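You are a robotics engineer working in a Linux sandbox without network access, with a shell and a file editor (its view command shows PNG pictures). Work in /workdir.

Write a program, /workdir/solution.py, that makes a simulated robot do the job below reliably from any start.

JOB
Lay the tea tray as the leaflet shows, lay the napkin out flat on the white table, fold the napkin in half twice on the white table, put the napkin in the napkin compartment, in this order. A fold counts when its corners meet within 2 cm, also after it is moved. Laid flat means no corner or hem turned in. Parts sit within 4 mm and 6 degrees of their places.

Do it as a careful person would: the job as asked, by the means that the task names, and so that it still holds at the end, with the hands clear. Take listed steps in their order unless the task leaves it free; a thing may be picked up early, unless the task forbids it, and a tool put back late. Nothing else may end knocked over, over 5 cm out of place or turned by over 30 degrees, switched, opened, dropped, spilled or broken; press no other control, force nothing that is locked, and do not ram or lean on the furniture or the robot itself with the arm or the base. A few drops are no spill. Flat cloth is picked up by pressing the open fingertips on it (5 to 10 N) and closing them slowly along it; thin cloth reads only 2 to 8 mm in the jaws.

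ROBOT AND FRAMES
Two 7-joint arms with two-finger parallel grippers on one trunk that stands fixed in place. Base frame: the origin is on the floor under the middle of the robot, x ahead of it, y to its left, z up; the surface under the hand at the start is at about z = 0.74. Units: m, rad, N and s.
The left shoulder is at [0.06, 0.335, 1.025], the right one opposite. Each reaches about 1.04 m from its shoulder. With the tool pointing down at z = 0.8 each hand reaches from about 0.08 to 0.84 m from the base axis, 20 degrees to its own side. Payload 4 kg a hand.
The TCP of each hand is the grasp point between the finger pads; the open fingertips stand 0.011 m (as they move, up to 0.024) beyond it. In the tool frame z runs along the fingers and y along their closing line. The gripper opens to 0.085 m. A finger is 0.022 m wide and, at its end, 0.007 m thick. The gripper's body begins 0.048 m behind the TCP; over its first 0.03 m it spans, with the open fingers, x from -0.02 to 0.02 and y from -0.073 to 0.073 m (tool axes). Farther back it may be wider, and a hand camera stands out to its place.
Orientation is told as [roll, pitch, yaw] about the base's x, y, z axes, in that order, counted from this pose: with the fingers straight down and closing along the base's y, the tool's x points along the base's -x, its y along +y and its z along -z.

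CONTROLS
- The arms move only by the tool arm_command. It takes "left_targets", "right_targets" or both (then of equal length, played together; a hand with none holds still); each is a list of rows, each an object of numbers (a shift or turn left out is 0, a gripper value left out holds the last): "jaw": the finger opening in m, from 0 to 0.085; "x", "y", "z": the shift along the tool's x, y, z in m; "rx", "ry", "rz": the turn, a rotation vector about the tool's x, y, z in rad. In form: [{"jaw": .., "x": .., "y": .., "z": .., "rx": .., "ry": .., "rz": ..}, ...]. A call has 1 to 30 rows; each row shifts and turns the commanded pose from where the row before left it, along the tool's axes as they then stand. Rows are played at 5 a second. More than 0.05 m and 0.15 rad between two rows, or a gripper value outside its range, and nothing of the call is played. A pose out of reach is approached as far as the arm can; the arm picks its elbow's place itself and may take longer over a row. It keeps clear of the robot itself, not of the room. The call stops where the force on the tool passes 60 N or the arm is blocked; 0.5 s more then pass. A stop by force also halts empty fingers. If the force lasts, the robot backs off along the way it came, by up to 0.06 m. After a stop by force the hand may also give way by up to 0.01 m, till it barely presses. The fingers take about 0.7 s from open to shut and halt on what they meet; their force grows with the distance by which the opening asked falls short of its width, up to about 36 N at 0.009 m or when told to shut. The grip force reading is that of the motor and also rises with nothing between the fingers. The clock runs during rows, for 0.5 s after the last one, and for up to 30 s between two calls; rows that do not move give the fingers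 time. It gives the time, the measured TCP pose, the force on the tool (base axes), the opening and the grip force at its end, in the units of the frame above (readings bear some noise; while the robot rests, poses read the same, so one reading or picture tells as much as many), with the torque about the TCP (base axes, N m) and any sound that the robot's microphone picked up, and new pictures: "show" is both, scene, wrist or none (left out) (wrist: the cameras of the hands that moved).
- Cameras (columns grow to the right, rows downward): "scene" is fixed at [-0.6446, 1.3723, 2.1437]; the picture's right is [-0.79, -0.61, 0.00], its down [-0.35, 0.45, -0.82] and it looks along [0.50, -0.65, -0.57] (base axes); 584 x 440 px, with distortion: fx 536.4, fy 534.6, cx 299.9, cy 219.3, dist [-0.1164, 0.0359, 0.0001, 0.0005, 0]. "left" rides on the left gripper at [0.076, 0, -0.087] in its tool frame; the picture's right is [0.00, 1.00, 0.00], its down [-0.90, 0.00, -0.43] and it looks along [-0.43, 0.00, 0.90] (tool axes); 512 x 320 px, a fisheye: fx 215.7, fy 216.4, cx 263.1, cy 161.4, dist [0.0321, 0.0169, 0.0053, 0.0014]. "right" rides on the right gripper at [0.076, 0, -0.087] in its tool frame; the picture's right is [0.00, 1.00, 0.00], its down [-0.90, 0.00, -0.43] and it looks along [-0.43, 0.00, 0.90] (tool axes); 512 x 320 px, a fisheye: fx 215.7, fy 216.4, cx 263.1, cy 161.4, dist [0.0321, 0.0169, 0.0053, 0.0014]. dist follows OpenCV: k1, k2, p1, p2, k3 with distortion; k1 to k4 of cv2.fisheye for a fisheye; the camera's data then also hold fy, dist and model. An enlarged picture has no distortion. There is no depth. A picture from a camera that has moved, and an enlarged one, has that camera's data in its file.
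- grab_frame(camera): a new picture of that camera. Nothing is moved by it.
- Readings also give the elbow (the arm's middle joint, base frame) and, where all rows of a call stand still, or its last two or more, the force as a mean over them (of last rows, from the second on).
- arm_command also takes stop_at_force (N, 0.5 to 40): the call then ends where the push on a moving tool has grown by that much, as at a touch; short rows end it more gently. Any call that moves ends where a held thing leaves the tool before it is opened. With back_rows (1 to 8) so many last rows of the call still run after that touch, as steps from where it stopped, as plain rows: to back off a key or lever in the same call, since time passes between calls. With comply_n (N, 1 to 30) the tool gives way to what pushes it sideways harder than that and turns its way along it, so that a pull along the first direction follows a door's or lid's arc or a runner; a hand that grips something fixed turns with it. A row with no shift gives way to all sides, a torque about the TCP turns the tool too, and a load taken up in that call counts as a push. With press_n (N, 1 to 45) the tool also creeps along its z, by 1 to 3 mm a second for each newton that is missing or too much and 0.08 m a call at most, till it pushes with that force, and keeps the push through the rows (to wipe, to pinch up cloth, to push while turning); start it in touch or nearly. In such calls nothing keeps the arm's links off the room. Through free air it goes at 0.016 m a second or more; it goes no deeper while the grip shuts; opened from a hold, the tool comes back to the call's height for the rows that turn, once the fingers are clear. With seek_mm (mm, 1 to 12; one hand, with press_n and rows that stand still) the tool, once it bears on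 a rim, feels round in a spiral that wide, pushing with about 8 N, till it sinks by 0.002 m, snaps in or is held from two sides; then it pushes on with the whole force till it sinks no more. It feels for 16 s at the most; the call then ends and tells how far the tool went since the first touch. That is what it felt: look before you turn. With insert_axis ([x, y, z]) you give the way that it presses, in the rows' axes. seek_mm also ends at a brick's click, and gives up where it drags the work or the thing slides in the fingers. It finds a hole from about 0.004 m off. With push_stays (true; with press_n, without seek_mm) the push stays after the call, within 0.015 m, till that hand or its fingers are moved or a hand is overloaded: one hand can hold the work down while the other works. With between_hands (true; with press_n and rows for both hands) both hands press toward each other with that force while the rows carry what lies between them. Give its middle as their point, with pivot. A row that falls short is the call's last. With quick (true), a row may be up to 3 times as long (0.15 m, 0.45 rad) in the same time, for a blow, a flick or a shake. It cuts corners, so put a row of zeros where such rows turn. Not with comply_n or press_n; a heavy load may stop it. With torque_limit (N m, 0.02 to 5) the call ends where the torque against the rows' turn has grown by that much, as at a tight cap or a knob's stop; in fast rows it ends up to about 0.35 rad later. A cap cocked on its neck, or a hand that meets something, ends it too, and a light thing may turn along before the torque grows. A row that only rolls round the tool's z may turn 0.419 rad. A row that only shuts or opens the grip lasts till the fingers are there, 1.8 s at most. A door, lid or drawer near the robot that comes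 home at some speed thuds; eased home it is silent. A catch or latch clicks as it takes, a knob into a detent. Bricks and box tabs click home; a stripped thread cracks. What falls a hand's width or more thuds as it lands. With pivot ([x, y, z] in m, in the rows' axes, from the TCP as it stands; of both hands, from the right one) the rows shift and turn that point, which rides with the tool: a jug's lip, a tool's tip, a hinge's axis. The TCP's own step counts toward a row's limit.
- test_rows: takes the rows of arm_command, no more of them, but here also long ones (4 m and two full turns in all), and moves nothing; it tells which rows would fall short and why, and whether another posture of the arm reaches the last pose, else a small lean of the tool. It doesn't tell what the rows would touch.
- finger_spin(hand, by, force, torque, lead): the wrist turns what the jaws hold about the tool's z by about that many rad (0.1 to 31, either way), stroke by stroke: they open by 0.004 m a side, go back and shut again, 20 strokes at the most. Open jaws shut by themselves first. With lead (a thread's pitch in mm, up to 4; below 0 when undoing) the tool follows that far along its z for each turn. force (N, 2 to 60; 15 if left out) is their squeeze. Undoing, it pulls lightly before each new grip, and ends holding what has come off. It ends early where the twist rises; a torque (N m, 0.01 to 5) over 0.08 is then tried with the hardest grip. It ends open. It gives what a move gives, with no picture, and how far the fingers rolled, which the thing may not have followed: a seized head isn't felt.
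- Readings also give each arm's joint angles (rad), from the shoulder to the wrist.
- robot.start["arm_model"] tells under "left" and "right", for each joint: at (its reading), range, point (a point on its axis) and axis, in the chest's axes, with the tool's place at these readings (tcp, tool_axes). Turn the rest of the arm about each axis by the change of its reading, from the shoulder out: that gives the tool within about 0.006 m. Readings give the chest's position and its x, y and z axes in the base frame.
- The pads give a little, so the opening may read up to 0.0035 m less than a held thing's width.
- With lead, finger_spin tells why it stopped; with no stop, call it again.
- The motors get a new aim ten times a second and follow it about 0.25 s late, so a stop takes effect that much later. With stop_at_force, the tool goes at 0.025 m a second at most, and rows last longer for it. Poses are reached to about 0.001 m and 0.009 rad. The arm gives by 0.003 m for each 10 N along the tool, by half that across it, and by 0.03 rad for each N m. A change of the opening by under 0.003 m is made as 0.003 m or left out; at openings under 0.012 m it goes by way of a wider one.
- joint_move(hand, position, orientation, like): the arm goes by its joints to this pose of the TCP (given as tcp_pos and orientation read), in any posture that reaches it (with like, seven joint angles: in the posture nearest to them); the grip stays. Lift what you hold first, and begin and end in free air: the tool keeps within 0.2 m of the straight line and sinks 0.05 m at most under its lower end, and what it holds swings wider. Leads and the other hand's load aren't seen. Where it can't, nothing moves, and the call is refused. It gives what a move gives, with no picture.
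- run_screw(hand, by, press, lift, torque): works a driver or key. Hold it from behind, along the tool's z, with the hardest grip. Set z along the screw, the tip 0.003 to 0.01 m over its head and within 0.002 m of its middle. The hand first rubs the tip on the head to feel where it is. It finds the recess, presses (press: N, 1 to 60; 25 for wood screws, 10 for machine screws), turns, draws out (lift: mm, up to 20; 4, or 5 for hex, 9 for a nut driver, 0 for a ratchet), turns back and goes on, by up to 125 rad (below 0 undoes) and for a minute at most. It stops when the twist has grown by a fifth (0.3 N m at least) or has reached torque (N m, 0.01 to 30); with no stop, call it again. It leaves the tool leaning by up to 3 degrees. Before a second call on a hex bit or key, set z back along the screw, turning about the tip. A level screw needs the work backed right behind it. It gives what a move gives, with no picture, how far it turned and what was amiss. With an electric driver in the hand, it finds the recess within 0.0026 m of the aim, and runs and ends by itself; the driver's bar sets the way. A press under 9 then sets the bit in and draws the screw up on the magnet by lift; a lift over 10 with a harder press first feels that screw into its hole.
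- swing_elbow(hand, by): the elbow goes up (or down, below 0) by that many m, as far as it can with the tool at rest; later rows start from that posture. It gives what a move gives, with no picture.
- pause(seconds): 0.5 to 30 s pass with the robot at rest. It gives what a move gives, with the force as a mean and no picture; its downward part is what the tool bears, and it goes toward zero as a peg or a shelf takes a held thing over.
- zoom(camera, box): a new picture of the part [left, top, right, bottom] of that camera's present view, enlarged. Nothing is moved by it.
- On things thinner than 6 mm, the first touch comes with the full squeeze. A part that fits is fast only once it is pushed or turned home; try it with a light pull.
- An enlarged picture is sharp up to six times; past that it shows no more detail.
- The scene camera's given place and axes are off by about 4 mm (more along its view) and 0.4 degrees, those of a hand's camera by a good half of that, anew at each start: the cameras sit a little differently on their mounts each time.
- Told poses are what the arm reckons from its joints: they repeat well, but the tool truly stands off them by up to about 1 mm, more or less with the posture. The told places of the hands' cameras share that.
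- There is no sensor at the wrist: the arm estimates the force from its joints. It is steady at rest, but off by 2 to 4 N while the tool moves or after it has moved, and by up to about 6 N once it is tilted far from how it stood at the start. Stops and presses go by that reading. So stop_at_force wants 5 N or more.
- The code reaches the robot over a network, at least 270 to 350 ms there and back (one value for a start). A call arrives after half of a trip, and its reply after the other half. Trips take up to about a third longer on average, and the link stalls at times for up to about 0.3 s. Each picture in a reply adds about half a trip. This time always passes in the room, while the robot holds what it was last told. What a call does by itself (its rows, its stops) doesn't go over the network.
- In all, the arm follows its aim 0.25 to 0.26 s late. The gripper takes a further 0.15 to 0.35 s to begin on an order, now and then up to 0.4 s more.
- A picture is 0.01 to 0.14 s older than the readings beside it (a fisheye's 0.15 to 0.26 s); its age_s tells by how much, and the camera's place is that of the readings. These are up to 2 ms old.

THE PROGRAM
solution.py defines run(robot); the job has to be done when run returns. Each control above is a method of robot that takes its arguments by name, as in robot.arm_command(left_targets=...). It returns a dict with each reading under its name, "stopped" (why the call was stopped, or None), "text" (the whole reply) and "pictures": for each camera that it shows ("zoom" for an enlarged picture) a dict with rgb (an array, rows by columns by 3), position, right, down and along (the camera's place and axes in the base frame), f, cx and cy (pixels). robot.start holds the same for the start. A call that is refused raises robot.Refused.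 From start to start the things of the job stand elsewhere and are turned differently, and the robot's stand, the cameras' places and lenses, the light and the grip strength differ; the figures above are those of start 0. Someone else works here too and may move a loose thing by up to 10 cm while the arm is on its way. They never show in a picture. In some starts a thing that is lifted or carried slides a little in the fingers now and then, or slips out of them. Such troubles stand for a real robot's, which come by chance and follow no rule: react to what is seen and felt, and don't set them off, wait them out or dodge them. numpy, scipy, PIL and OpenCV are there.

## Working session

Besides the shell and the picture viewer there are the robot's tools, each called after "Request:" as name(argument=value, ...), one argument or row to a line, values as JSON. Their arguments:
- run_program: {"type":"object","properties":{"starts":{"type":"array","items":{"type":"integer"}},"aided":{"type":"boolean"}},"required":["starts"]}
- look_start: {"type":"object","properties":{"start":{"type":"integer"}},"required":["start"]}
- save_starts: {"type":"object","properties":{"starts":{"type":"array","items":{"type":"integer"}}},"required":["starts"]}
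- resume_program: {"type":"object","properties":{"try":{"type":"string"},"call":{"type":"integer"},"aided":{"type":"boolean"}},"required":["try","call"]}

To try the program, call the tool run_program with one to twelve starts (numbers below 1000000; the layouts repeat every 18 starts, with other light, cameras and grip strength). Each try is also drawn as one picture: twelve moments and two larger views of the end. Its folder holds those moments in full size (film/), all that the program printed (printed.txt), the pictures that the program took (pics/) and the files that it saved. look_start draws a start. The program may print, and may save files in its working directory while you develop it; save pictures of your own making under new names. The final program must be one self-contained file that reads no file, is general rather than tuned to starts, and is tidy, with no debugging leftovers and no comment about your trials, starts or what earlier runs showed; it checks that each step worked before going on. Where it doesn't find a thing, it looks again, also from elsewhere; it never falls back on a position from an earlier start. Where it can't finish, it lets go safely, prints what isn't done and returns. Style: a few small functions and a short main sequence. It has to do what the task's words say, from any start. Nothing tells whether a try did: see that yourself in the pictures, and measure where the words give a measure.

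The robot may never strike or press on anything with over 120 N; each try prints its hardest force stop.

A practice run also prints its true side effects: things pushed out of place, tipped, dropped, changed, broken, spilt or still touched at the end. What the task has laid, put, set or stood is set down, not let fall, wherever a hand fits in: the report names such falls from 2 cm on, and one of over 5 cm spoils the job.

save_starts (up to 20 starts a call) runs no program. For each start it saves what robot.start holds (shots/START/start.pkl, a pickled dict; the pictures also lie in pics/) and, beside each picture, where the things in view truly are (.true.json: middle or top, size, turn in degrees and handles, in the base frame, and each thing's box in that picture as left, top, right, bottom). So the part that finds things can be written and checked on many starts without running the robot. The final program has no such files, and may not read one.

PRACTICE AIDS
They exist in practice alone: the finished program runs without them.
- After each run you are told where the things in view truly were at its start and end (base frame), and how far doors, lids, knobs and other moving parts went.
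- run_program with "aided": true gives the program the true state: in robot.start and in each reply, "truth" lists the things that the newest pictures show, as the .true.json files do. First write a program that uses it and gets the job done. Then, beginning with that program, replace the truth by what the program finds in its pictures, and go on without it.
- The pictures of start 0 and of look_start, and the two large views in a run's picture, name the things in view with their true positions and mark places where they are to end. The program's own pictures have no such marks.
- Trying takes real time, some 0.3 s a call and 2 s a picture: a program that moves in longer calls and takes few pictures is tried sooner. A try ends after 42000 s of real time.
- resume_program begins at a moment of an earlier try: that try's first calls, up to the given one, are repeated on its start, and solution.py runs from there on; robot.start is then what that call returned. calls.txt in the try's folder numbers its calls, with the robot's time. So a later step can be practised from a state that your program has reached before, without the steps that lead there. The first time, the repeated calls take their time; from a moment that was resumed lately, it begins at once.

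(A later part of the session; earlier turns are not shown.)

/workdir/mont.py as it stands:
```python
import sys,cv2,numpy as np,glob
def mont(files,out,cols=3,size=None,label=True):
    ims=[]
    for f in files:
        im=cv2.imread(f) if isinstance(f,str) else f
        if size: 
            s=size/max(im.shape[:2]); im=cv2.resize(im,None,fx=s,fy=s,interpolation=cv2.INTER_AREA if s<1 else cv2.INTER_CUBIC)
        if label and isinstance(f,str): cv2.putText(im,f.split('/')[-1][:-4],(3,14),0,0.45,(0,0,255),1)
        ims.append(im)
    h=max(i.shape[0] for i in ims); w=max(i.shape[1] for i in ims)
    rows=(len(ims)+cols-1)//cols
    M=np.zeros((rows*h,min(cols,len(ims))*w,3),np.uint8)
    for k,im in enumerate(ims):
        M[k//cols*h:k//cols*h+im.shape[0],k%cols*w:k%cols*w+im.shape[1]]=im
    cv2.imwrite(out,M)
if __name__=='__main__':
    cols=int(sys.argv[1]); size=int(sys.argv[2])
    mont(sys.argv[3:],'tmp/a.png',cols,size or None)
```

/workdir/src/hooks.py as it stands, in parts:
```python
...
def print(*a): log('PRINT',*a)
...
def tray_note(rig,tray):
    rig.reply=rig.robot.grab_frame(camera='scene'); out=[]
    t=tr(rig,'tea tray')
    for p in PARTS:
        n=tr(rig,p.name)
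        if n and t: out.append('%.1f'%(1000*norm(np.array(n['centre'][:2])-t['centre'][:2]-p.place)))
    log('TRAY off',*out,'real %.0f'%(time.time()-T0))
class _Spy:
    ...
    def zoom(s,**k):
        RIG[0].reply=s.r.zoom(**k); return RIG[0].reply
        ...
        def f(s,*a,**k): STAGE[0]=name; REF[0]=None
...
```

Request:
run_program(
  starts=[0,2,3,5,7,8,10,11,13,14,16,17],
  aided=true,
)

```text
start 0: the program ran to its end; ended at 1557 s after 548 calls; force stops 0; side effects: none; picture: runs/066_start0/film.png
truly, at the start (base frame, m): coaster middle [0.31, -0.322, 0.748], turned 69.0 degrees; teacup middle [0.455, -0.35, 0.773], turned 64.0 degrees; teacup cover middle [0.455, -0.486, 0.753], turned 114.0 degrees; sugar pot middle [0.655, -0.3, 0.761], turned -74.0 degrees; sugar pot lid middle [0.302, -0.48, 0.753], turned 175.0 degrees; creamer middle [0.635, -0.384, 0.766], turned 82.0 degrees; napkin middle [0.447, 0.116, 0.761], its own corners [[0.492, 0.134, 0.741], [0.442, 0.212, 0.745], [0.367, 0.141, 0.741], [0.504, 0.073, 0.741]], 21% lying open; white table top [0.595, 0.07, 0.74], turned 90.0 degrees; napkin compartment top [0.395, -0.13, 0.746], turned -90.0 degrees; leaflet middle [0.773, 0.061, 0.873], turned -95.0 degrees; tea tray middle [0.455, -0.13, 0.749], turned -90.0 degrees
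truly, at the end (base frame, m): coaster middle [0.56, -0.202, 0.754], turned 129.0 degrees; teacup middle [0.561, -0.202, 0.788], turned 64.0 degrees; teacup cover middle [0.561, -0.202, 0.828], turned 113.0 degrees; sugar pot middle [0.56, -0.126, 0.767], turned -74.0 degrees; sugar pot lid middle [0.56, -0.126, 0.795], turned 174.0 degrees; creamer middle [0.561, -0.056, 0.772], turned -90.0 degrees; napkin middle [0.472, 0.182, 0.742], its own corners [[0.338, 0.318, 0.741], [0.609, 0.32, 0.743], [0.607, 0.045, 0.743], [0.344, 0.058, 0.741]], 98% lying open; white table top [0.595, 0.07, 0.74], turned 90.0 degrees; napkin compartment top [0.395, -0.13, 0.746], turned -90.0 degrees; tea tray middle [0.455, -0.13, 0.749], turned -90.0 degrees
[ WARN:0@1842.469] global loadsave.cpp:1063 imwrite_ Unsupported depth image for selected encoder is fallbacked to CV_8U.

start 2: the program ran to its end; ended at 1284 s after 517 calls; force stops 0; side effects: none; picture: runs/066_start2/film.png
truly, at the start (base frame, m): coaster middle [0.547, -0.357, 0.748], turned -9.0 degrees; teacup middle [0.65, -0.443, 0.773], turned 155.0 degrees; teacup cover middle [0.483, -0.519, 0.753], turned 31.0 degrees; sugar pot middle [0.875, -0.331, 0.761], turned -6.0 degrees; sugar pot lid middle [0.605, -0.556, 0.753], turned -175.0 degrees; creamer middle [0.759, -0.413, 0.766], turned -24.0 degrees; napkin middle [0.585, 0.082, 0.758], its own corners [[0.624, 0.098, 0.741], [0.577, 0.166, 0.744], [0.513, 0.071, 0.763], [0.655, 0.009, 0.741]], 23% lying open; white table top [0.695, 0.02, 0.74], turned 90.0 degrees; napkin compartment top [0.495, -0.18, 0.746], turned -90.0 degrees; tea tray middle [0.555, -0.18, 0.749], turned -90.0 degrees; leaflet middle [0.891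, -0.06, 0.873], turned -80.0 degrees
truly, at the end (base frame, m): coaster middle [0.66, -0.252, 0.754], turned -10.0 degrees; teacup middle [0.661, -0.251, 0.788], turned 154.0 degrees; teacup cover middle [0.66, -0.252, 0.828], turned 31.0 degrees; sugar pot middle [0.659, -0.176, 0.767], turned -56.0 degrees; sugar pot lid middle [0.658, -0.176, 0.795], turned -175.0 degrees; creamer middle [0.659, -0.106, 0.772], turned -87.0 degrees; napkin middle [0.49, -0.174, 0.751], its own corners [[0.432, -0.108, 0.749], [0.422, -0.114, 0.752], [0.427, -0.12, 0.747], [0.428, -0.117, 0.751]], 25% lying open; white table top [0.695, 0.02, 0.74], turned 90.0 degrees; napkin compartment top [0.495, -0.18, 0.746], turned -90.0 degrees; tea tray middle [0.555, -0.18, 0.749], turned -90.0 degrees
[ WARN:0@1582.283] global loadsave.cpp:1063 imwrite_ Unsupported depth image for selected encoder is fallbacked to CV_8U.

start 3: the program ran to its end; ended at 1579 s after 577 calls; force stops 0; side effects: none; picture: runs/066_start3/film.png
truly, at the start (base frame, m): coaster middle [0.467, -0.528, 0.748], turned -74.0 degrees; teacup middle [0.689, -0.342, 0.773], turned -92.0 degrees; teacup cover middle [0.527, -0.423, 0.753], turned 123.0 degrees; sugar pot middle [0.817, -0.382, 0.761], turned -69.0 degrees; sugar pot lid middle [0.581, -0.314, 0.753], turned 122.0 degrees; creamer middle [0.686, -0.474, 0.766], turned -137.0 degrees; napkin middle [0.533, 0.193, 0.757], its own corners [[0.596, 0.203, 0.741], [0.561, 0.266, 0.755], [0.448, 0.284, 0.744], [0.58, 0.165, 0.741]], 22% lying open; white table top [0.745, 0.07, 0.74], turned 90.0 degrees; napkin compartment top [0.545, -0.13, 0.746], turned -90.0 degrees; tea tray middle [0.605, -0.13, 0.749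], turned -90.0 degrees
truly, at the end (base frame, m): coaster middle [0.71, -0.201, 0.754], turned -74.0 degrees; teacup middle [0.71, -0.201, 0.788], turned -91.0 degrees; teacup cover middle [0.71, -0.202, 0.828], turned 123.0 degrees; sugar pot middle [0.71, -0.125, 0.767], turned -128.0 degrees; sugar pot lid middle [0.71, -0.125, 0.795], turned 123.0 degrees; creamer middle [0.709, -0.056, 0.772], turned -90.0 degrees; napkin middle [0.566, 0.176, 0.742], its own corners [[0.439, 0.038, 0.745], [0.699, 0.046, 0.743], [0.701, 0.317, 0.742], [0.43, 0.307, 0.743]], 94% lying open; white table top [0.745, 0.07, 0.74], turned 90.0 degrees; napkin compartment top [0.545, -0.13, 0.746], turned -90.0 degrees; tea tray middle [0.605, -0.13, 0.749], turned -90.0 degrees
[ WARN:0@5021.586] global loadsave.cpp:1063 imwrite_ Unsupported depth image for selected encoder is fallbacked to CV_8U.

start 5: the program ran to its end; ended at 1665 s after 587 calls; force stops 0; side effects: none; picture: runs/066_start5/film.png
truly, at the start (base frame, m): coaster middle [0.348, -0.352, 0.748], turned 33.0 degrees; teacup middle [0.452, -0.306, 0.773], turned 22.0 degrees; teacup cover middle [0.317, -0.481, 0.753], turned -88.0 degrees; sugar pot middle [0.549, -0.309, 0.761], turned -9.0 degrees; sugar pot lid middle [0.614, -0.463, 0.753], turned 15.0 degrees; creamer middle [0.389, -0.471, 0.766], turned -130.0 degrees; napkin middle [0.411, 0.18, 0.762], its own corners [[0.465, 0.207, 0.741], [0.393, 0.261, 0.753], [0.35, 0.23, 0.741], [0.454, 0.182, 0.77]], 19% lying open; white table top [0.595, 0.07, 0.74], turned 90.0 degrees; napkin compartment top [0.395, -0.13, 0.746], turned -90.0 degrees; tea tray middle [0.455, -0.13, 0.749], turned -90.0 degrees;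 leaflet middle [0.791, -0.005, 0.873], turned -81.0 degrees
truly, at the end (base frame, m): coaster middle [0.56, -0.201, 0.754], turned 33.0 degrees; teacup middle [0.56, -0.201, 0.788], turned 22.0 degrees; teacup cover middle [0.56, -0.201, 0.828], turned -88.0 degrees; sugar pot middle [0.559, -0.125, 0.767], turned -9.0 degrees; sugar pot lid middle [0.559, -0.125, 0.795], turned 15.0 degrees; creamer middle [0.559, -0.055, 0.772], turned -89.0 degrees; napkin middle [0.541, 0.212, 0.747], its own corners [[0.63, 0.295, 0.755], [0.619, 0.07, 0.741], [0.637, 0.294, 0.749], [0.388, 0.306, 0.741]], 43% lying open; white table top [0.595, 0.07, 0.74], turned 90.0 degrees; napkin compartment top [0.395, -0.13, 0.746], turned -90.0 degrees; tea tray middle [0.455, -0.13, 0.749], turned -90.0 degrees
[ WARN:0@2461.428] global loadsave.cpp:1063 imwrite_ Unsupported depth image for selected encoder is fallbacked to CV_8U.

start 7: the program ran to its end; ended at 1506 s after 565 calls; force stops 0; side effects: none; picture: runs/066_start7/film.png
truly, at the start (base frame, m): coaster middle [0.618, -0.35, 0.748], turned -149.0 degrees; teacup middle [0.797, -0.225, 0.773], turned -95.0 degrees; teacup cover middle [0.496, -0.379, 0.753], turned 51.0 degrees; sugar pot middle [0.604, -0.241, 0.761], turned 2.0 degrees; sugar pot lid middle [0.63, -0.475, 0.753], turned 136.0 degrees; creamer middle [0.423, -0.244, 0.766], turned 80.0 degrees; napkin middle [0.423, 0.24, 0.76], its own corners [[0.477, 0.258, 0.741], [0.423, 0.329, 0.744], [0.374, 0.301, 0.741], [0.437, 0.124, 0.778]], 24% lying open; white table top [0.645, 0.12, 0.74], turned 90.0 degrees; napkin compartment top [0.445, -0.08, 0.746], turned -90.0 degrees; tea tray middle [0.505, -0.08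, 0.749], turned -90.0 degrees; leaflet middle [0.862, 0.088, 0.873], turned -90.0 degrees
truly, at the end (base frame, m): coaster middle [0.61, -0.151, 0.754], turned -149.0 degrees; teacup middle [0.611, -0.151, 0.788], turned -95.0 degrees; teacup cover middle [0.61, -0.151, 0.828], turned 51.0 degrees; sugar pot middle [0.61, -0.076, 0.767], turned 133.0 degrees; sugar pot lid middle [0.609, -0.076, 0.795], turned 136.0 degrees; creamer middle [0.609, -0.006, 0.772], turned -90.0 degrees; napkin middle [0.459, 0.244, 0.742], its own corners [[0.588, 0.387, 0.741], [0.587, 0.129, 0.751], [0.324, 0.103, 0.742], [0.324, 0.375, 0.746]], 95% lying open; white table top [0.645, 0.12, 0.74], turned 90.0 degrees; napkin compartment top [0.444, -0.08, 0.746], turned -90.0 degrees; tea tray middle [0.505, -0.08, 0.749], turned -90.0 degrees
[ WARN:0@1212.037] global loadsave.cpp:1063 imwrite_ Unsupported depth image for selected encoder is fallbacked to CV_8U.

start 8: the program ran to its end; ended at 1466 s after 531 calls; force stops 0; side effects: none; picture: runs/066_start8/film.png
truly, at the start (base frame, m): coaster middle [0.485, -0.452, 0.748], turned 29.0 degrees; teacup middle [0.852, -0.365, 0.773], turned 41.0 degrees; teacup cover middle [0.387, -0.534, 0.753], turned 77.0 degrees; sugar pot middle [0.731, -0.432, 0.761], turned -66.0 degrees; sugar pot lid middle [0.604, -0.47, 0.753], turned -89.0 degrees; creamer middle [0.636, -0.566, 0.766], turned -174.0 degrees; napkin middle [0.542, 0.113, 0.763], its own corners [[0.588, 0.136, 0.741], [0.51, 0.189, 0.741], [0.485, 0.142, 0.748], [0.609, 0.034, 0.741]], 19% lying open; white table top [0.695, -0.03, 0.74], turned 90.0 degrees; napkin compartment top [0.495, -0.23, 0.746], turned -90.0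 degrees; leaflet middle [0.857, -0.049, 0.873], turned -93.0 degrees; tea tray middle [0.555, -0.23, 0.749], turned -90.0 degrees
truly, at the end (base frame, m): coaster middle [0.661, -0.302, 0.754], turned 29.0 degrees; teacup middle [0.661, -0.302, 0.788], turned 41.0 degrees; teacup cover middle [0.661, -0.302, 0.828], turned 76.0 degrees; sugar pot middle [0.66, -0.226, 0.767], turned -66.0 degrees; sugar pot lid middle [0.66, -0.227, 0.795], turned -89.0 degrees; creamer middle [0.66, -0.156, 0.772], turned -93.0 degrees; napkin middle [0.493, -0.219, 0.751], its own corners [[0.438, -0.154, 0.764], [0.437, -0.157, 0.764], [0.438, -0.156, 0.758], [0.434, -0.163, 0.771]], 25% lying open; white table top [0.695, -0.03, 0.74], turned 90.0 degrees; napkin compartment top [0.495, -0.23, 0.746], turned -90.0 degrees; tea tray middle [0.555, -0.23, 0.749], turned -90.0 degrees

start 10: the program ran to its end; ended at 1413 s after 470 calls; force stops 0; side effects: none; picture: runs/066_start10/film.png
truly, at the start (base frame, m): coaster middle [0.501, -0.371, 0.748], turned 152.0 degrees; teacup middle [0.406, -0.492, 0.773], turned 65.0 degrees; teacup cover middle [0.585, -0.502, 0.753], turned -44.0 degrees; sugar pot middle [0.619, -0.294, 0.761], turned -8.0 degrees; sugar pot lid middle [0.682, -0.468, 0.753], turned -154.0 degrees; creamer middle [0.386, -0.398, 0.766], turned 34.0 degrees; napkin middle [0.499, 0.202, 0.759], its own corners [[0.547, 0.233, 0.741], [0.515, 0.319, 0.759], [0.427, 0.17, 0.741], [0.555, 0.15, 0.741]], 21% lying open; white table top [0.645, 0.07, 0.74], turned 90.0 degrees; napkin compartment top [0.445, -0.13, 0.746], turned -90.0 degrees; tea tray middle [0.505, -0.13, 0.749], turned -90.0 degrees; leaflet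 middle [0.813, -0.147, 0.873], turned -83.0 degrees
truly, at the end (base frame, m): coaster middle [0.61, -0.202, 0.754], turned 150.0 degrees; teacup middle [0.61, -0.203, 0.788], turned 65.0 degrees; teacup cover middle [0.611, -0.203, 0.828], turned -43.0 degrees; sugar pot middle [0.609, -0.127, 0.767], turned 112.0 degrees; sugar pot lid middle [0.61, -0.126, 0.795], turned -154.0 degrees; creamer middle [0.61, -0.056, 0.772], turned -88.0 degrees; napkin middle [0.545, 0.193, 0.742], its own corners [[0.677, 0.061, 0.741], [0.673, 0.332, 0.747], [0.402, 0.324, 0.742], [0.435, 0.069, 0.745]], 97% lying open; white table top [0.645, 0.07, 0.74], turned 90.0 degrees; napkin compartment top [0.445, -0.13, 0.746], turned -90.0 degrees; tea tray middle [0.505, -0.13, 0.749], turned -90.0 degrees; leaflet middle [0.813, -0.147, 0.873], turned -83.0 degrees

start 11: the program ran to its end; ended at 1888 s after 708 calls; force stops 0; side effects: none; picture: runs/066_start11/film.png
truly, at the start (base frame, m): coaster middle [0.495, -0.422, 0.748], turned -164.0 degrees; teacup middle [0.682, -0.505, 0.773], turned -80.0 degrees; teacup cover middle [0.427, -0.532, 0.753], turned 66.0 degrees; sugar pot middle [0.569, -0.51, 0.761], turned -166.0 degrees; sugar pot lid middle [0.647, -0.429, 0.753], turned -12.0 degrees; creamer middle [0.535, -0.599, 0.766], turned -174.0 degrees; napkin middle [0.521, 0.013, 0.762], its own corners [[0.576, 0.033, 0.741], [0.522, 0.092, 0.743], [0.476, 0.076, 0.744], [0.513, -0.061, 0.769]], 23% lying open; white table top [0.645, -0.03, 0.74], turned 90.0 degrees; napkin compartment top [0.445, -0.23, 0.746], turned -90.0 degrees; tea tray middle [0.505, -0.23, 0.749], turned -90.0 degrees
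truly, at the end (base frame, m): coaster middle [0.608, -0.301, 0.754], turned -94.0 degrees; teacup middle [0.608, -0.301, 0.788], turned -80.0 degrees; teacup cover middle [0.608, -0.301, 0.828], turned 66.0 degrees; sugar pot middle [0.608, -0.224, 0.767], turned -171.0 degrees; sugar pot lid middle [0.608, -0.224, 0.795], turned -9.0 degrees; creamer middle [0.607, -0.154, 0.772], turned -92.0 degrees; napkin middle [0.461, 0.088, 0.742], its own corners [[0.327, -0.05, 0.741], [0.573, -0.03, 0.741], [0.6, 0.223, 0.741], [0.328, 0.222, 0.741]], 97% lying open; white table top [0.645, -0.03, 0.74], turned 90.0 degrees; napkin compartment top [0.445, -0.23, 0.746], turned -90.0 degrees; tea tray middle [0.505, -0.23, 0.749], turned -90.0 degrees
[ WARN:0@2004.901] global loadsave.cpp:1063 imwrite_ Unsupported depth image for selected encoder is fallbacked to CV_8U.

start 13: the program ran to its end; ended at 1752 s after 613 calls; force stops 0; side effects: none; picture: runs/066_start13/film.png
truly, at the start (base frame, m): coaster middle [0.37, -0.367, 0.748], turned -103.0 degrees; teacup middle [0.59, -0.363, 0.773], turned -107.0 degrees; teacup cover middle [0.468, -0.38, 0.753], turned -158.0 degrees; sugar pot middle [0.804, -0.391, 0.761], turned 26.0 degrees; sugar pot lid middle [0.599, -0.563, 0.753], turned 101.0 degrees; creamer middle [0.559, -0.442, 0.766], turned 77.0 degrees; napkin middle [0.513, 0.093, 0.756], its own corners [[0.533, 0.144, 0.741], [0.454, 0.172, 0.741], [0.468, 0.025, 0.742], [0.596, 0.11, 0.752]], 22% lying open; white table top [0.695, 0.02, 0.74], turned 90.0 degrees; napkin compartment top [0.495, -0.18, 0.746], turned -90.0 degrees; tea tray middle [0.555, -0.18, 0.749], turned -90.0 degrees
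truly, at the end (base frame, m): coaster middle [0.661, -0.251, 0.754], turned -102.0 degrees; teacup middle [0.661, -0.252, 0.788], turned -107.0 degrees; teacup cover middle [0.661, -0.252, 0.828], turned -157.0 degrees; sugar pot middle [0.66, -0.177, 0.767], turned 76.0 degrees; sugar pot lid middle [0.661, -0.177, 0.795], turned 101.0 degrees; creamer middle [0.66, -0.106, 0.772], turned -91.0 degrees; napkin middle [0.569, 0.134, 0.742], its own corners [[0.434, 0.271, 0.741], [0.705, 0.27, 0.741], [0.703, -0.002, 0.748], [0.441, 0.01, 0.751]], 97% lying open; white table top [0.695, 0.02, 0.74], turned 90.0 degrees; napkin compartment top [0.495, -0.18, 0.746], turned -90.0 degrees; tea tray middle [0.555, -0.18, 0.749], turned -90.0 degrees
[ WARN:0@1892.429] global loadsave.cpp:1063 imwrite_ Unsupported depth image for selected encoder is fallbacked to CV_8U.

start 14: the program ran to its end; ended at 1278 s after 502 calls; force stops 0; side effects: none; picture: runs/066_start14/film.png
truly, at the start (base frame, m): coaster middle [0.329, -0.363, 0.748], turned -114.0 degrees; teacup middle [0.715, -0.354, 0.773], turned -164.0 degrees; teacup cover middle [0.391, -0.474, 0.753], turned 169.0 degrees; sugar pot middle [0.52, -0.403, 0.761], turned 62.0 degrees; sugar pot lid middle [0.422, -0.603, 0.753], turned 0.0 degrees; creamer middle [0.501, -0.56, 0.766], turned 145.0 degrees; napkin middle [0.494, 0.122, 0.758], its own corners [[0.535, 0.169, 0.741], [0.501, 0.224, 0.741], [0.412, 0.097, 0.741], [0.596, 0.047, 0.741]], 26% lying open; white table top [0.595, 0.02, 0.74], turned 90.0 degrees; napkin compartment top [0.395, -0.18, 0.746], turned -90.0 degrees; tea tray middle [0.455, -0.18, 0.749], turned -90.0 degrees; leaflet middle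 [0.78, -0.065, 0.873], turned -99.0 degrees
truly, at the end (base frame, m): coaster middle [0.661, -0.037, 0.754], turned -122.0 degrees; teacup middle [0.661, -0.036, 0.788], turned -171.0 degrees; teacup cover middle [0.661, -0.036, 0.828], turned 168.0 degrees; sugar pot middle [0.701, 0.04, 0.767], turned 53.0 degrees; sugar pot lid middle [0.701, 0.04, 0.795], turned -4.0 degrees; creamer middle [0.559, -0.111, 0.766], turned -93.0 degrees; napkin middle [0.467, 0.23, 0.756], its own corners [[0.525, 0.078, 0.751], [0.488, 0.184, 0.781], [0.468, 0.423, 0.742], [0.412, 0.226, 0.741]], 29% lying open; white table top [0.595, 0.02, 0.74], turned 90.0 degrees; napkin compartment top [0.506, 0.056, 0.746], turned -97.0 degrees; tea tray middle [0.566, 0.048, 0.749], turned -97.0 degrees

start 16: the program ran to its end; ended at 4640 s after 2007 calls; force stops 5, the hardest at 60 N; side effects: tt napkin on the floor; picture: runs/066_start16/film.png
truly, at the start (base frame, m): coaster middle [0.471, -0.326, 0.748], turned 103.0 degrees; teacup middle [0.582, -0.317, 0.773], turned 12.0 degrees; teacup cover middle [0.507, -0.417, 0.753], turned 174.0 degrees; sugar pot middle [0.663, -0.356, 0.761], turned -98.0 degrees; sugar pot lid middle [0.595, -0.467, 0.753], turned -114.0 degrees; creamer middle [0.78, -0.431, 0.766], turned -38.0 degrees; napkin middle [0.634, 0.155, 0.755], its own corners [[0.666, 0.203, 0.741], [0.605, 0.235, 0.749], [0.527, 0.135, 0.747], [0.718, 0.156, 0.762]], 25% lying open; white table top [0.745, 0.07, 0.74], turned 90.0 degrees; napkin compartment top [0.545, -0.13, 0.746], turned -90.0 degrees; tea tray middle [0.605, -0.13, 0.749], turned -90.0 degrees
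truly, at the end (base frame, m): coaster middle [0.707, -0.201, 0.754], turned 103.0 degrees; teacup middle [0.709, -0.2, 0.788], turned 12.0 degrees; teacup cover middle [0.708, -0.199, 0.828], turned 175.0 degrees; sugar pot middle [0.707, -0.125, 0.767], turned -99.0 degrees; sugar pot lid middle [0.707, -0.125, 0.795], turned -114.0 degrees; creamer middle [0.709, -0.055, 0.772], turned -90.0 degrees; napkin middle [0.372, 0.082, 0.016], its own corners [[0.354, 0.088, 0.001], [0.301, 0.138, 0.007], [0.406, -0.024, 0.001], [0.442, -0.003, 0.003]], 25% lying open; white table top [0.745, 0.07, 0.74], turned 90.0 degrees; napkin compartment top [0.545, -0.13, 0.746], turned -90.0 degrees; tea tray middle [0.605, -0.13, 0.749], turned -90.0 degrees
[ WARN:0@1523.976] global loadsave.cpp:1063 imwrite_ Unsupported depth image for selected encoder is fallbacked to CV_8U.

start 17: the program ran to its end; ended at 1266 s after 507 calls; force stops 0; side effects: none; picture: runs/066_start17/film.png
truly, at the start (base frame, m): coaster middle [0.601, -0.39, 0.748], turned -48.0 degrees; teacup middle [0.701, -0.353, 0.773], turned 56.0 degrees; teacup cover middle [0.369, -0.523, 0.753], turned -150.0 degrees; sugar pot middle [0.5, -0.523, 0.761], turned 130.0 degrees; sugar pot lid middle [0.466, -0.412, 0.753], turned 128.0 degrees; creamer middle [0.366, -0.319, 0.766], turned -59.0 degrees; napkin middle [0.48, 0.237, 0.758], its own corners [[0.519, 0.267, 0.741], [0.474, 0.325, 0.751], [0.38, 0.253, 0.741], [0.563, 0.209, 0.743]], 22% lying open; white table top [0.645, 0.07, 0.74], turned 90.0 degrees; napkin compartment top [0.445, -0.13, 0.746], turned -90.0 degrees; tea tray middle [0.505, -0.13, 0.749], turned -90.0 degrees
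truly, at the end (base frame, m): coaster middle [0.608, -0.201, 0.754], turned -48.0 degrees; teacup middle [0.609, -0.201, 0.788], turned 56.0 degrees; teacup cover middle [0.609, -0.202, 0.828], turned -148.0 degrees; sugar pot middle [0.608, -0.125, 0.767], turned 130.0 degrees; sugar pot lid middle [0.608, -0.125, 0.795], turned 129.0 degrees; creamer middle [0.608, -0.056, 0.772], turned -87.0 degrees; napkin middle [0.44, -0.115, 0.751], its own corners [[0.386, -0.06, 0.769], [0.384, -0.056, 0.77], [0.384, -0.05, 0.768], [0.379, -0.067, 0.772]], 26% lying open; white table top [0.645, 0.07, 0.74], turned 90.0 degrees; napkin compartment top [0.445, -0.13, 0.746], turned -90.0 degrees; tea tray middle [0.505, -0.13, 0.749], turned -90.0 degrees
[ WARN:0@1876.659] global loadsave.cpp:1063 imwrite_ Unsupported depth image for selected encoder is fallbacked to CV_8U.
```

```bash
cd /workdir; for s in 0 2 3 5 7 8 10 11 13 14 16 17; do echo "== $s: $(grep -E '^(TRAY|FLAT|DONE|SETBACK|TIME|DO (untangle|lay_by|unbend|fold_once|stow))|SPREAD' runs/066_start$s/log.txt | sed -E 's/^DO untangle.*/U/; s/^DO lay_by.*/L/; s/^DO unbend.*/b/; s/^DO fold_once real ([0-9]+)/F@\1/; s/^DO stow.*/stow/; s/.*SPREAD ([0-9]+).*/s\1/; s/TRAY off/T/; s/ real /@/; s/^FLAT//' | uniq -c | awk '{n=$1; $1=""; if ($2 ~ /^[ULb]$/ && n>1) printf "%s%d",$0,n; else printf "%s",$0}')"; done; grep -h 'PRINT' runs/066_*/log.txt | sed -E 's/row [0-9]+/row N/' | cut -c1-130 | sort | uniq -c | sort -rn
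```

```text
== 0:  T 1.4 2.4 2.4 1.4 1.4 2.4@324 U L4 b2 L2 U3 L2 b2 L b TIME UP T 1.4 2.4 2.4 1.4 1.4 2.4@5652
== 2:  T 1.4 1.7 1.4 0.4 0.6 0.4@336 U L b3 L b2 F@2043 s10 stow s12 s9 DONE@2701 s9 U s9 L F@3730 s15 stow s15 s13 DONE@4385 T 1.4 2.6 1.4 0.4 0.6 0.4@4390
== 3:  T 1.7 1.7 1.7 1.7 1.7 0.4@310 U L2 F@1474 s11 stow s14 s20 DONE@2224 s20 U s20 L4 U L2 b2 L b2 L b TIME UP T 1.7 1.7 1.4 1.7 1.7 0.4@5709
== 5:  T 1.7 1.7 1.7 1.1 1.1 1.1@308 U2 L2 b2 L3 b4 L U L3 b2 L3 U TIME UP T 1.7 1.7 1.7 1.1 1.1 1.1@5873
== 7:  T 1.7 2.6 1.7 1.4 1.4 0.4@339 U L b4 L F@1672 s11 stow s17 s23 DONE@2393 s23 U s23 s37 s38 s56 s60 s39 s36 U L2 U L2 b2 TIME UP T 1.7 2.6 1.7 1.4 0.4 0.4@5667
== 8:  T 2.4 2.4 2.4 1.4 1.7 1.4@399 U L7 U L U L4 F@4813 s14 stow s13 s15 DONE@5373 T 2.4 2.4 2.4 1.4 1.7 1.4@5377
== 10:  T 1.4 1.7 2.6 1.1 1.4 1.4@331 U3 L6 U L6 TIME UP T 1.4 1.7 2.6 1.1 1.4 1.4@5668
== 11:  T 1.2 1.2 1.2 2.1 2.1 2.6@405 U2 L2 b4 L4 b2 L U L3 b2 L b2 SETBACK the napkin would not lie flat b2 L b2 L b2 TIME UP T 1.2 1.2 1.2 2.1 2.1 2.6@5607
== 13:  T 2.6 2.4 2.4 1.7 2.6 1.4@314 U L3 b L2 b3 U L6 b3 L U L b SETBACK the napkin would not lie flat b2 L2 b2 TIME UP T 2.6 2.4 2.4 1.7 2.6 1.4@5606
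== 14:  T 37.9 37.9 37.9 31.1 32.2 246.2@380 U L F@1709 s9 stow s9 s10 DONE@2471 s10 U s10 U3 TIME UP T 15.6 14.8 14.8 33.6 33.6 257.9@5614
== 16:  T 1.9 2.0 3.1 1.9 1.9 1.1@311 U L2 b F@1633 SETBACK the napkin is not in view U22 SETBACK the napkin would not lie flat U22 SETBACK the napkin would not lie flat U3 TIME UP T 1.9 2.0 3.1 1.9 1.9 1.1@5608
== 17:  T 1.2 1.1 1.1 1.2 1.2 0.6@333 U L2 b F@1991 s25 stow s25 DONE@2717 s25 U s25 U L3 F@3926 s13 stow s14 s18 DONE@4612 T 1.2 1.1 0.4 1.2 1.2 0.6@4616
    109 PRINT Looking for the napkin: the napkin is not in view
     30 PRINT Spreading the napkin: the left hand could not take a corner
     19 PRINT Spreading the napkin: the napkin is out of the left hand's reach
      3 PRINT Spreading the napkin: the right hand has no proper hold of the napkin
      2 PRINT Spreading the napkin: stopped in row N (left hand): the arm was blocked (hand on the other arm); the commanded pose is now t
      1 PRINT Spreading the napkin: the right hand did not get to its place
      1 PRINT Spreading the napkin: the right hand could not take a corner
      1 PRINT Spreading the napkin: the left hand did not get to its place
      1 PRINT Laying the sugar pot lid: the sugar pot lid is not where it was
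      1 PRINT Laying the creamer: the creamer is not where it was
```

```bash
cd /workdir && head -30 runs/066_start14/log.txt | cut -c1-200; ls runs/066_start14/pics | head -40 | tr '\n' ' '; grep -n zoom runs/066_start14/calls.txt | head -40 | tr '\n' ' '
```

```text
  settle right [0.552, 0.436, 1.239, 1.47, -0.414, 1.525, -2.463]
  settle left [0.103, 0.525, -0.799, 1.381, 0.375, 1.389, 2.239]
  STOPPED stopped in row 13 (right hand): the force on the tool changed by as much as was asked; the commanded pose now 
  STOPPED stopped in row 13 (right hand): the force on the tool changed by as much as was asked; the commanded pose now 
  STOPPED stopped in row 16 (right hand): the force on the tool changed by as much as was asked; the commanded pose now 
  STOPPED stopped in row 14 (right hand): the force on the tool changed by as much as was asked; the commanded pose now 
  STOPPED stopped in row 13 (right hand): the force on the tool changed by as much as was asked; the commanded pose now 
  STOPPED stopped in row 5 (right hand): the force on the tool changed by as much as was asked; the commanded pose now l
  STOPPED stopped in row 12 (right hand): the force on the tool changed by as much as was asked; the commanded pose now 
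TRAY off 37.9 37.9 37.9 31.1 32.2 246.2 real 380
edge err 0.7
VIEW 0 t 295.8 area 0.21 sides [87, 184, 82, 218] misfit [17, 14] over 60 60 open 0.22 hems [153, 61, 73, 179] z [1, 1, 1, 1] top 71
DO untangle real 391
VIEW 1 t 303.7 area 0.21 sides [88, 185, 80, 217] misfit [18, 14] over 62 62 open 0.22 hems [153, 61, 73, 179] z [1, 1, 1, 1] top 71
  pinched t 313.9 real 451 | l jaw 9.9 p [0.463, 0.266, 0.794] yaw 109 tilt 0 F [-1, 2, 1]
VIEW 2 t 327.6 area 0.48 sides [208, 200, 138, 263] misfit [41, 32] over 50 117 open 0.48 hems [131, 218, 241, 105] z [20, 30, 14, 7] top 39
VIEW 3 t 330.0 area 0.48 sides [228, 183, 212, 196] misfit [48, 44] over 47 90 open 0.48 hems [131, 218, 241, 105] z [20, 30, 14, 7] top 39
  STOPPED stopped in row 1 (right hand): the held thing left the tool; the commanded pose is now the measured one
  pinched t 342.0 real 636 | r jaw 0.0 p [0.471, 0.096, 0.796] yaw -80 tilt 0 F [1, 1, 0]
VIEW 4 t 348.5 area 0.47 sides [202, 201, 137, 263] misfit [37, 29] over 49 117 open 0.47 hems [137, 217, 239, 111] z [20, 30, 14, 7] top 38
  pinched t 360.0 real 767 | r jaw 0.8 p [0.431, 0.118, 0.799] yaw -105 tilt 0 F [0, 0, 1]
VIEW 5 t 366.1 area 0.45 sides [191, 192, 153, 241] misfit [37, 31] over 49 100 open 0.46 hems [123, 214, 237, 98] z [20, 30, 14, 7] top 38
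  pinched t 378.3 real 912 | r jaw 1.9 p [0.434, 0.128, 0.798] yaw -107 tilt 0 F [0, 1, 1]
  stretch to 0.325 got 0.325
VIEW 6 t 393.7 area 0.50 sides [286, 52, 250, 259] misfit [10, 12] over 112 108 open 0.49 hems [235, 240, 240, 163] z [10, 1, 8, 7] top 35
  pinched t 402.1 real 1112 | l jaw 17.6 p [0.485, 0.17, 0.796] yaw 192 tilt 1 F [-2, 3, -6]
VIEW 7 t 406.8 area 0.46 sides [268, 56, 234, 250] misfit [17, 18] over 93 93 open 0.44 hems [226, 228, 238, 145] z [3, 1, 10, 7] top 36
  pinched t 416.0 real 1229 | l jaw 10.9 p [0.46, 0.158, 0.794] yaw 183 tilt 1 F [-2, 3, -10]
VIEW 8 t 420.9 area 0.42 sides [237, 81, 211, 238] misfit [18, 23] over 84 74 open 0.41 hems [212, 226, 240, 135] z [4, 1, 10, 7] top 37
  STOPPED stopped in row 4 (left hand): the held thing left the tool; the commanded pose is now the measured one
000_left.json 000_left.png 000_right.json 000_right.png 000_scene.json 000_scene.png 007_zoom.json 007_zoom.png 010_zoom.json 010_zoom.png 012_zoom.json 012_zoom.png 015_zoom.json 015_zoom.png 017_zoom.json 017_zoom.png 020_zoom.json 020_zoom.png 022_zoom.json 022_zoom.png 025_zoom.json 025_zoom.png 038_zoom.json 038_zoom.png 040_zoom.json 040_zoom.png 043_zoom.json 043_zoom.png 045_zoom.json 045_zoom.png 048_zoom.json 048_zoom.png 061_zoom.json 061_zoom.png 063_zoom.json 063_zoom.png 066_zoom.json 066_zoom.png 068_zoom.json 068_zoom.png 5:5 22.1 s zoom 7:7 25.8 s zoom 9:9 29.4 s zoom 11:11 33.0 s zoom 13:13 36.8 s zoom 15:15 40.5 s zoom 17:17 44.2 s zoom 19:19 49.1 s zoom 28:28 70.8 s zoom 30:30 73.0 s zoom 32:32 77.1 s zoom 34:34 80.6 s zoom 36:36 86.5 s zoom 45:45 111.2 s zoom 47:47 113.4 s zoom 49:49 117.3 s zoom 51:51 120.6 s zoom 53:53 126.3 s zoom 62:62 149.0 s zoom 64:64 151.4 s zoom 66:66 155.1 s zoom 68:68 158.5 s zoom 70:70 162.3 s zoom 79:79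 183.3 s zoom 81:81 186.2 s zoom 83:83 189.8 s zoom 85:85 192.6 s zoom 87:87 196.9 s zoom 97:97 220.5 s zoom 99:99 222.8 s zoom 101:101 226.2 s zoom 103:103 228.8 s zoom 105:105 232.7 s zoom 115:115 258.2 s zoom 117:117 263.6 s zoom 126:126 284.5 s zoom 130:130 289.8 s zoom 133:133 296.2 s zoom 136:136 304.0 s zoom 143:143 328.0 s zoom 
```

View /workdir/runs/066_start14/film.png

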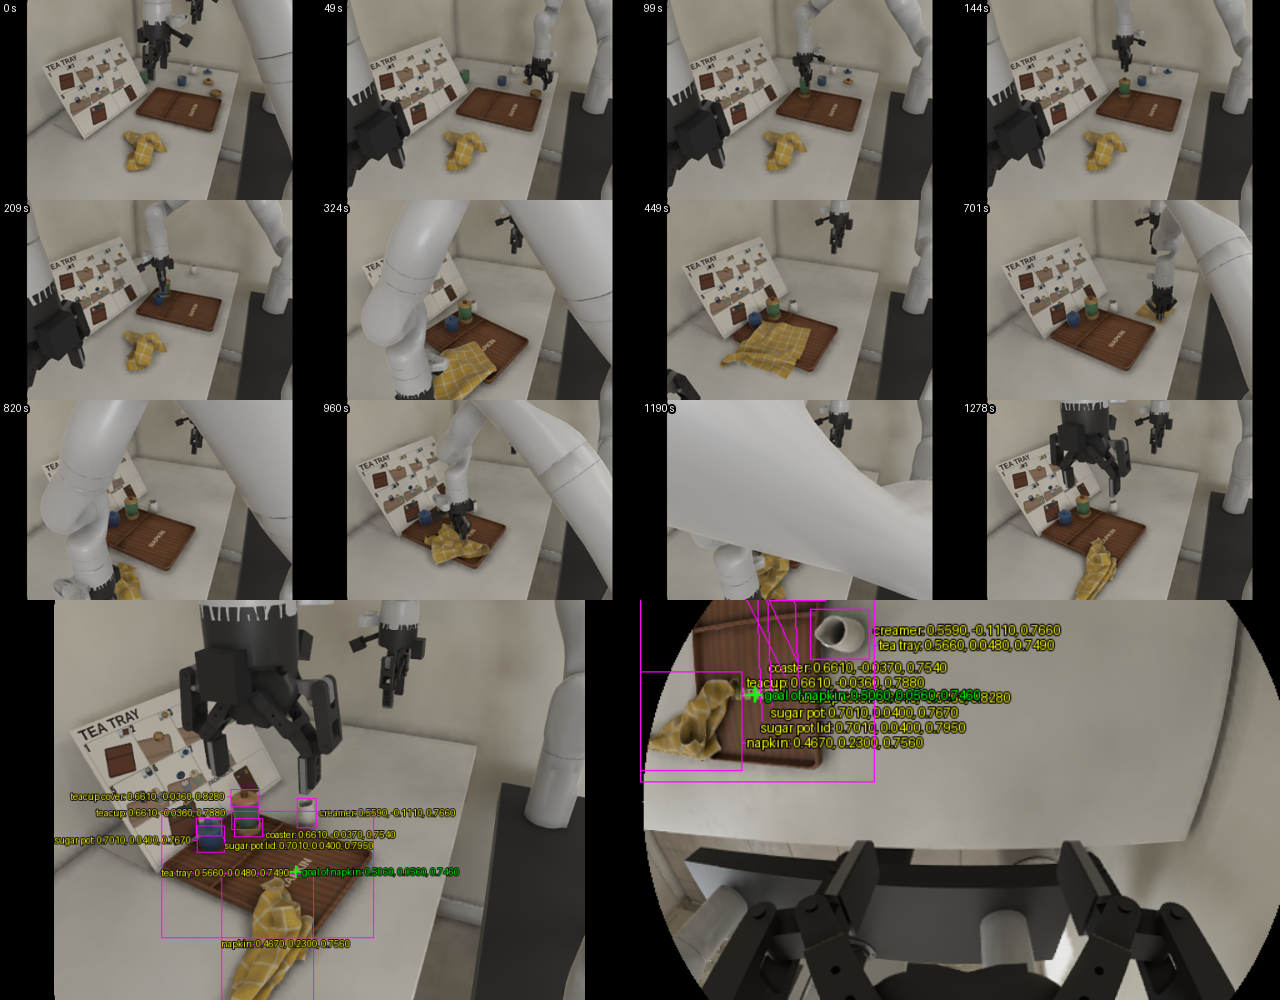

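```bash
cd /workdir && sed -n '99,130p' runs/066_start14/calls.txt | tr '\n' ';'; ls runs/066_start14/pics/*.png | sed -n '28,42p' | xargs -n1 basename | tr '\n' ' '; python3 mont.py 4 320 $(ls runs/066_start14/pics/*.png | sed -n '32,43p'); python3 - <<'E'
import json
for l in open('/workdir/runs/066_start14/looks.jsonl').readlines()[28:38]:
    d=json.loads(l); print(d['k'],d['hand'],[round(v,3) for v in d['centre']],d['half'],d['napkin'] and d['napkin']['centre'])
E
```

```text
99 222.8 s zoom;100 225.9 s arm_command;101 226.2 s zoom;102 228.4 s arm_command;103 228.8 s zoom;104 232.3 s arm_command;105 232.7 s zoom;106 236.4 s arm_command;107 238.8 s arm_command;108 245.7 s arm_command;109 249.7 s arm_command;110 250.7 s arm_command;111 252.7 s arm_command;112 254.5 s arm_command;113 256.0 s arm_command;114 257.9 s arm_command;115 258.2 s zoom;116 263.2 s arm_command;117 263.6 s zoom;118 267.2 s arm_command;119 269.8 s arm_command;120 271.4 s arm_command;121 272.5 s arm_command;122 275.8 s arm_command;123 277.6 s arm_command;124 279.8 s arm_command;125 284.2 s arm_command;126 284.5 s zoom;127 285.3 s grab_frame;128 287.3 s arm_command;129 289.5 s arm_command;130 289.8 s zoom;105_zoom.png 107_zoom.png 109_zoom.png 112_zoom.png 124_zoom.png 126_zoom.png 128_zoom.png 130_zoom.png 133_zoom.png 144_zoom.png 147_zoom.png 157_zoom.png 158_scene.png 161_zoom.png 164_zoom.png 28 right [0.559, -0.175, 0.756] 0.08 [0.494, 0.122, 0.758]
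29 right [0.456, -0.179, 0.756] 0.26 [0.494, 0.122, 0.758]
30 right [0.516, -0.419, 0.756] 0.33 [0.494, 0.122, 0.758]
31 right [0.502, -0.558, 0.756] 0.08 [0.494, 0.122, 0.758]
32 right [0.502, -0.56, 0.792] 0.05 [0.494, 0.122, 0.758]
33 right [0.559, -0.105, 0.756] 0.08 [0.509, 0.217, 0.759]
34 right [0.559, -0.112, 0.798] 0.05 [0.509, 0.217, 0.759]
35 right [0.559, -0.105, 0.756] 0.08 [0.509, 0.217, 0.759]
36 left [0.256, 0.321, 0.74] 0.1885 [0.509, 0.217, 0.759]
37 left [0.469, 0.188, 0.742] 0.3 [0.509, 0.217, 0.759]
```

View /workdir/tmp/a.png

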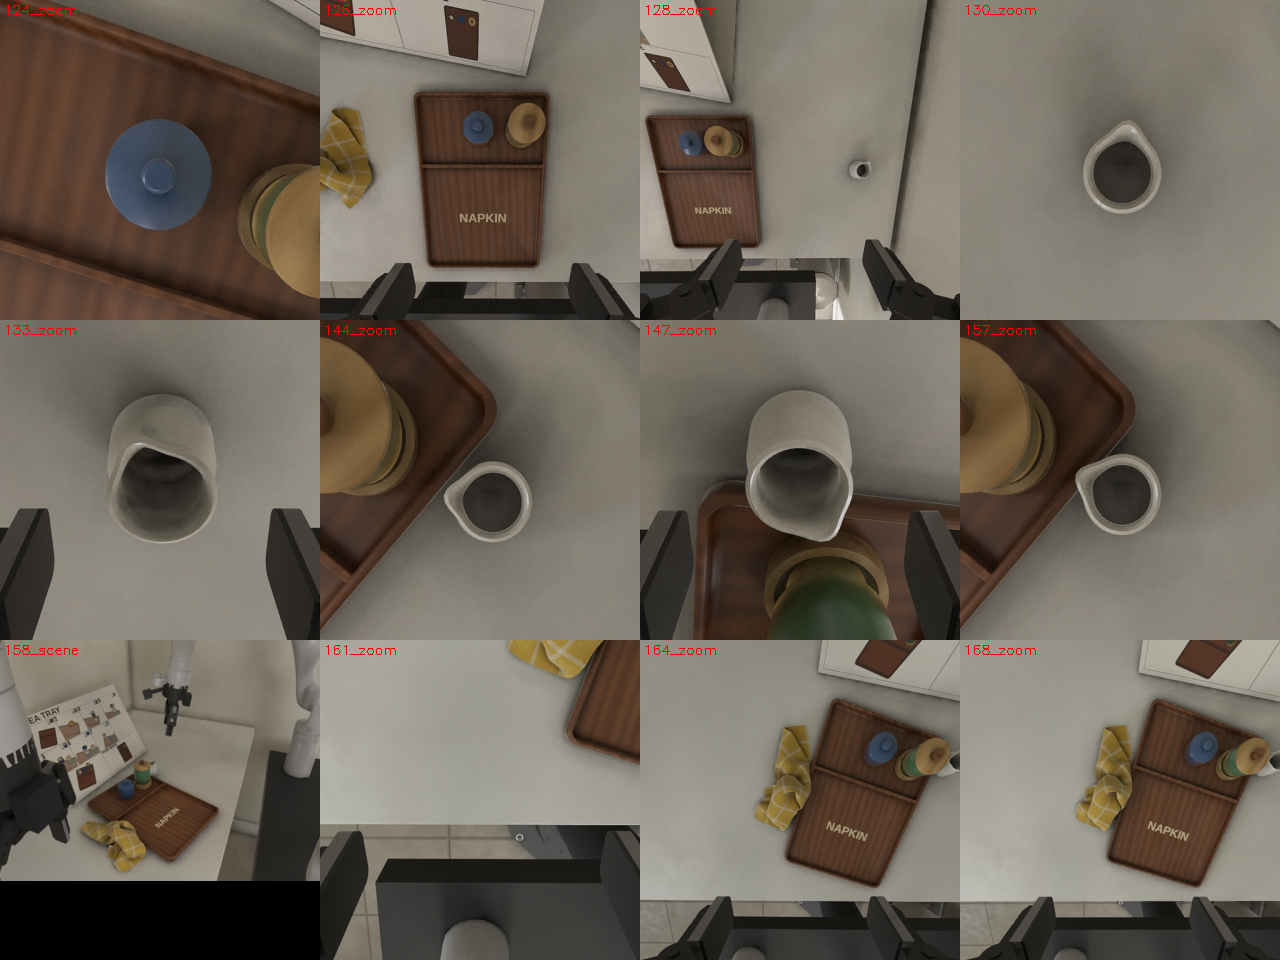

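```bash
cd /workdir; grep -n -A14 'DO fold_once' runs/066_start16/log.txt | sed -E 's/ sides \[[0-9, ]*\]//' | cut -c1-210 | head -24; grep -c . runs/066_start16/log.txt; grep 'STOPPED' runs/066_start16/log.txt | tail -n +7 | cut -c1-120 | sort | uniq -c; ls runs/066_start16/*.png | xargs -n1 basename | tr '\n' ' ' | cut -c1-600
```

```text
50:DO fold_once real 1633
51-  pinched t 620.8 real 1685 | l jaw 2.0 p [0.568, 0.308, 0.793] yaw 90 tilt 0 F [0, 2, 2] | r jaw 2.0 p [0.568, 0.065, 0.788] yaw -89 tilt 0 F [1, 0, -1]
52-VIEW 16 t 634.5 area 0.06 misfit [19, 13] over -92 -17 open 0.11 hems [154, 18, 150, 21] z [-253, -243, -104, -109] top 18
53-DO fold_twice real 1773
54-SETBACK the napkin is not in view
55-PRINT Looking for the napkin: the napkin is not in view
56-VIEW 17 t 655.7 area 0.12 misfit [15, 16] over 123 -91 open 0.25 hems [127, 73, 193, 42] z [-739, -733, -739, -737] top -683
57-VIEW 18 t 658.9 area 0.15 misfit [26, 32] over -15 -44 open 0.25 hems [127, 73, 193, 42] z [-739, -733, -739, -737] top -683
58-DO untangle real 1836
59-PRINT Looking for the napkin: the napkin is not in view
60-VIEW 19 t 669.0 area 0.11 misfit [15, 14] over 109 -89 open 0.25 hems [127, 73, 193, 42] z [-739, -733, -739, -737] top -683
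61-VIEW 20 t 672.2 area 0.17 misfit [519, 42] over -36 -36 open 0.25 hems [127, 73, 193, 42] z [-739, -733, -739, -737] top -683
62-  pinched t 682.4 real 1859 | l jaw 0.0 p [0.736, 0.861, 0.774] yaw 188 tilt 33 F [0, -1, 1]
63-PRINT Looking for the napkin: the napkin is not in view
64-VIEW 21 t 697.6 area 0.12 misfit [15, 15] over 118 -90 open 0.25 hems [127, 73, 193, 42] z [-739, -733, -739, -737] top -683
708
      2   STOPPED stopped in row 10 (left hand): the force on the tool passed its limit at 60 N (the readings are from after the
      2   STOPPED stopped in row 12 (left hand): the force on the tool passed its limit at 60 N (the readings are from after the
      1   STOPPED stopped in row 16 (left hand): the force on the tool passed its limit at 60 N (the readings are from after the
      1   STOPPED stopped in row 4 (left hand): the force on the tool changed by as much as was asked; the commanded pose now li
      1   STOPPED stopped in row 8 (left hand): the force on the tool changed by as much as was asked; the commanded pose now li
c11_1.png film.png v00.png v01.png v02.png v03.png v04.png v05.png v06.png v07.png v08.png v09.png v10.png v100.png v101.png v102.png v103.png v104.png v105.png v106.png v107.png v108.png v109.png v11.png v110.png v111.png v112.png v113.png v114.png v115.png v116.png v117.png v118.png v119.png v12.png v120.png v121.png v122.png v123.png v124.png v125.png v126.png v127.png v128.png v129.png v13.png v130.png v131.png v132.png v133.png v134.png v135.png v136.png v137.png v138.png v139.png v14.png v140.png v141.png v142.png v143.png v144.png v145.png v146.png v147.png v148.png v149.png v15.png v15
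```

```bash
cd /workdir && sed -n '38,50p' runs/066_start16/log.txt | sed -E 's/ sides \[[0-9, ]*\]//' | cut -c1-200; awk '$2>610 && $2<660' runs/066_start16/calls.txt | tr '\n' ';'; python3 - <<'E'
import json,glob
L=[json.loads(l) for l in open('/workdir/runs/066_start16/looks.jsonl')]
Z=sorted(glob.glob('/workdir/runs/066_start16/pics/*zoom.png'),key=lambda f:int(f.split('/')[-1].split('_')[0]))
print(len(L),len(Z))
import mont
sel=[Z[d['k']] for d in L if d['view'] in (14,15,16,17)][:6]
print([(d['k'],d['view'],d['centre']) for d in L if d['view'] in (14,15,16,17)])
mont.mont(sel,'tmp/a.png',3,420)
E
```

```text
VIEW 10 t 531.5 area 1.00 misfit [5, 4]  open 0.99 hems [274, 270, 270, 271] z [3, 10, 4, 1] top 10
DO unbend real 1527
  gaps c2 gap -0.7 z 4 in -2 | c3 gap 0.7 z 1 in -0 | c0 gap 4.2 z 3 in 1 | c1 gap 5.7 z 10 in 4
VIEW 11 t 573.0 area 1.00 misfit [5, 4]  open 0.97 hems [274, 270, 272, 271] z [4, 1, 4, 1] top 7
  gaps c2 gap -0.7 z 4 in -2 | c3 gap 0.8 z 1 in -0 | c0 gap 4.1 z 4 in 1 | c1 gap 4.2 z 1 in 2
FLAT
VIEW 12 t 589.6 area 1.00 misfit [5, 4]  open 0.97 hems [274, 270, 272, 271] z [4, 1, 4, 1] top 7
VIEW 13 t 593.4 area 1.00 misfit [5, 3]  open 0.97 hems [274, 270, 272, 271] z [4, 1, 4, 1] top 7
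VIEW 14 t 597.8 area 1.00 misfit [5, 4]  open 0.97 hems [274, 270, 272, 271] z [4, 1, 4, 1] top 7
edge err -104.5
VIEW 15 t 607.5 area 1.00 misfit [6, 3]  open 0.97 hems [274, 270, 272, 271] z [4, 1, 4, 1] top 7
ORDER ABCD [3, 2, 1, 0] z [1, 4, 1, 4]
DO fold_once real 1633
239 612.5 s arm_command;240 619.0 s arm_command;241 620.8 s arm_command;242 624.5 s arm_command;243 628.4 s arm_command;244 630.8 s arm_command;245 634.5 s arm_command;246 634.9 s zoom;247 638.0 s arm_command;248 638.3 s zoom;249 639.6 s arm_command;250 644.2 s arm_command;251 646.6 s arm_command;252 650.6 s arm_command;253 653.0 s arm_command;254 653.4 s zoom;255 655.7 s arm_command;256 656.0 s zoom;257 658.9 s arm_command;258 659.2 s zoom;503 503
[(57, 14, [0.5688217126440266, 0.18650939581157336, 0.742]), (58, 15, [0.3364556435418016, 0.39128322465358367, 0.74]), (59, 15, [0.563, 0.2382832246535837, 0.742]), (60, 16, [0.36280790244285, 0.19829575717134712, 0.742]), (61, 17, [0.26845564354180157, 0.07763548516655872, 0.742]), (62, 17, [0.563, 0.2382832246535837, 0.742]), (63, 17, [0.563, 0.48828322465358365, 0.742])]
```

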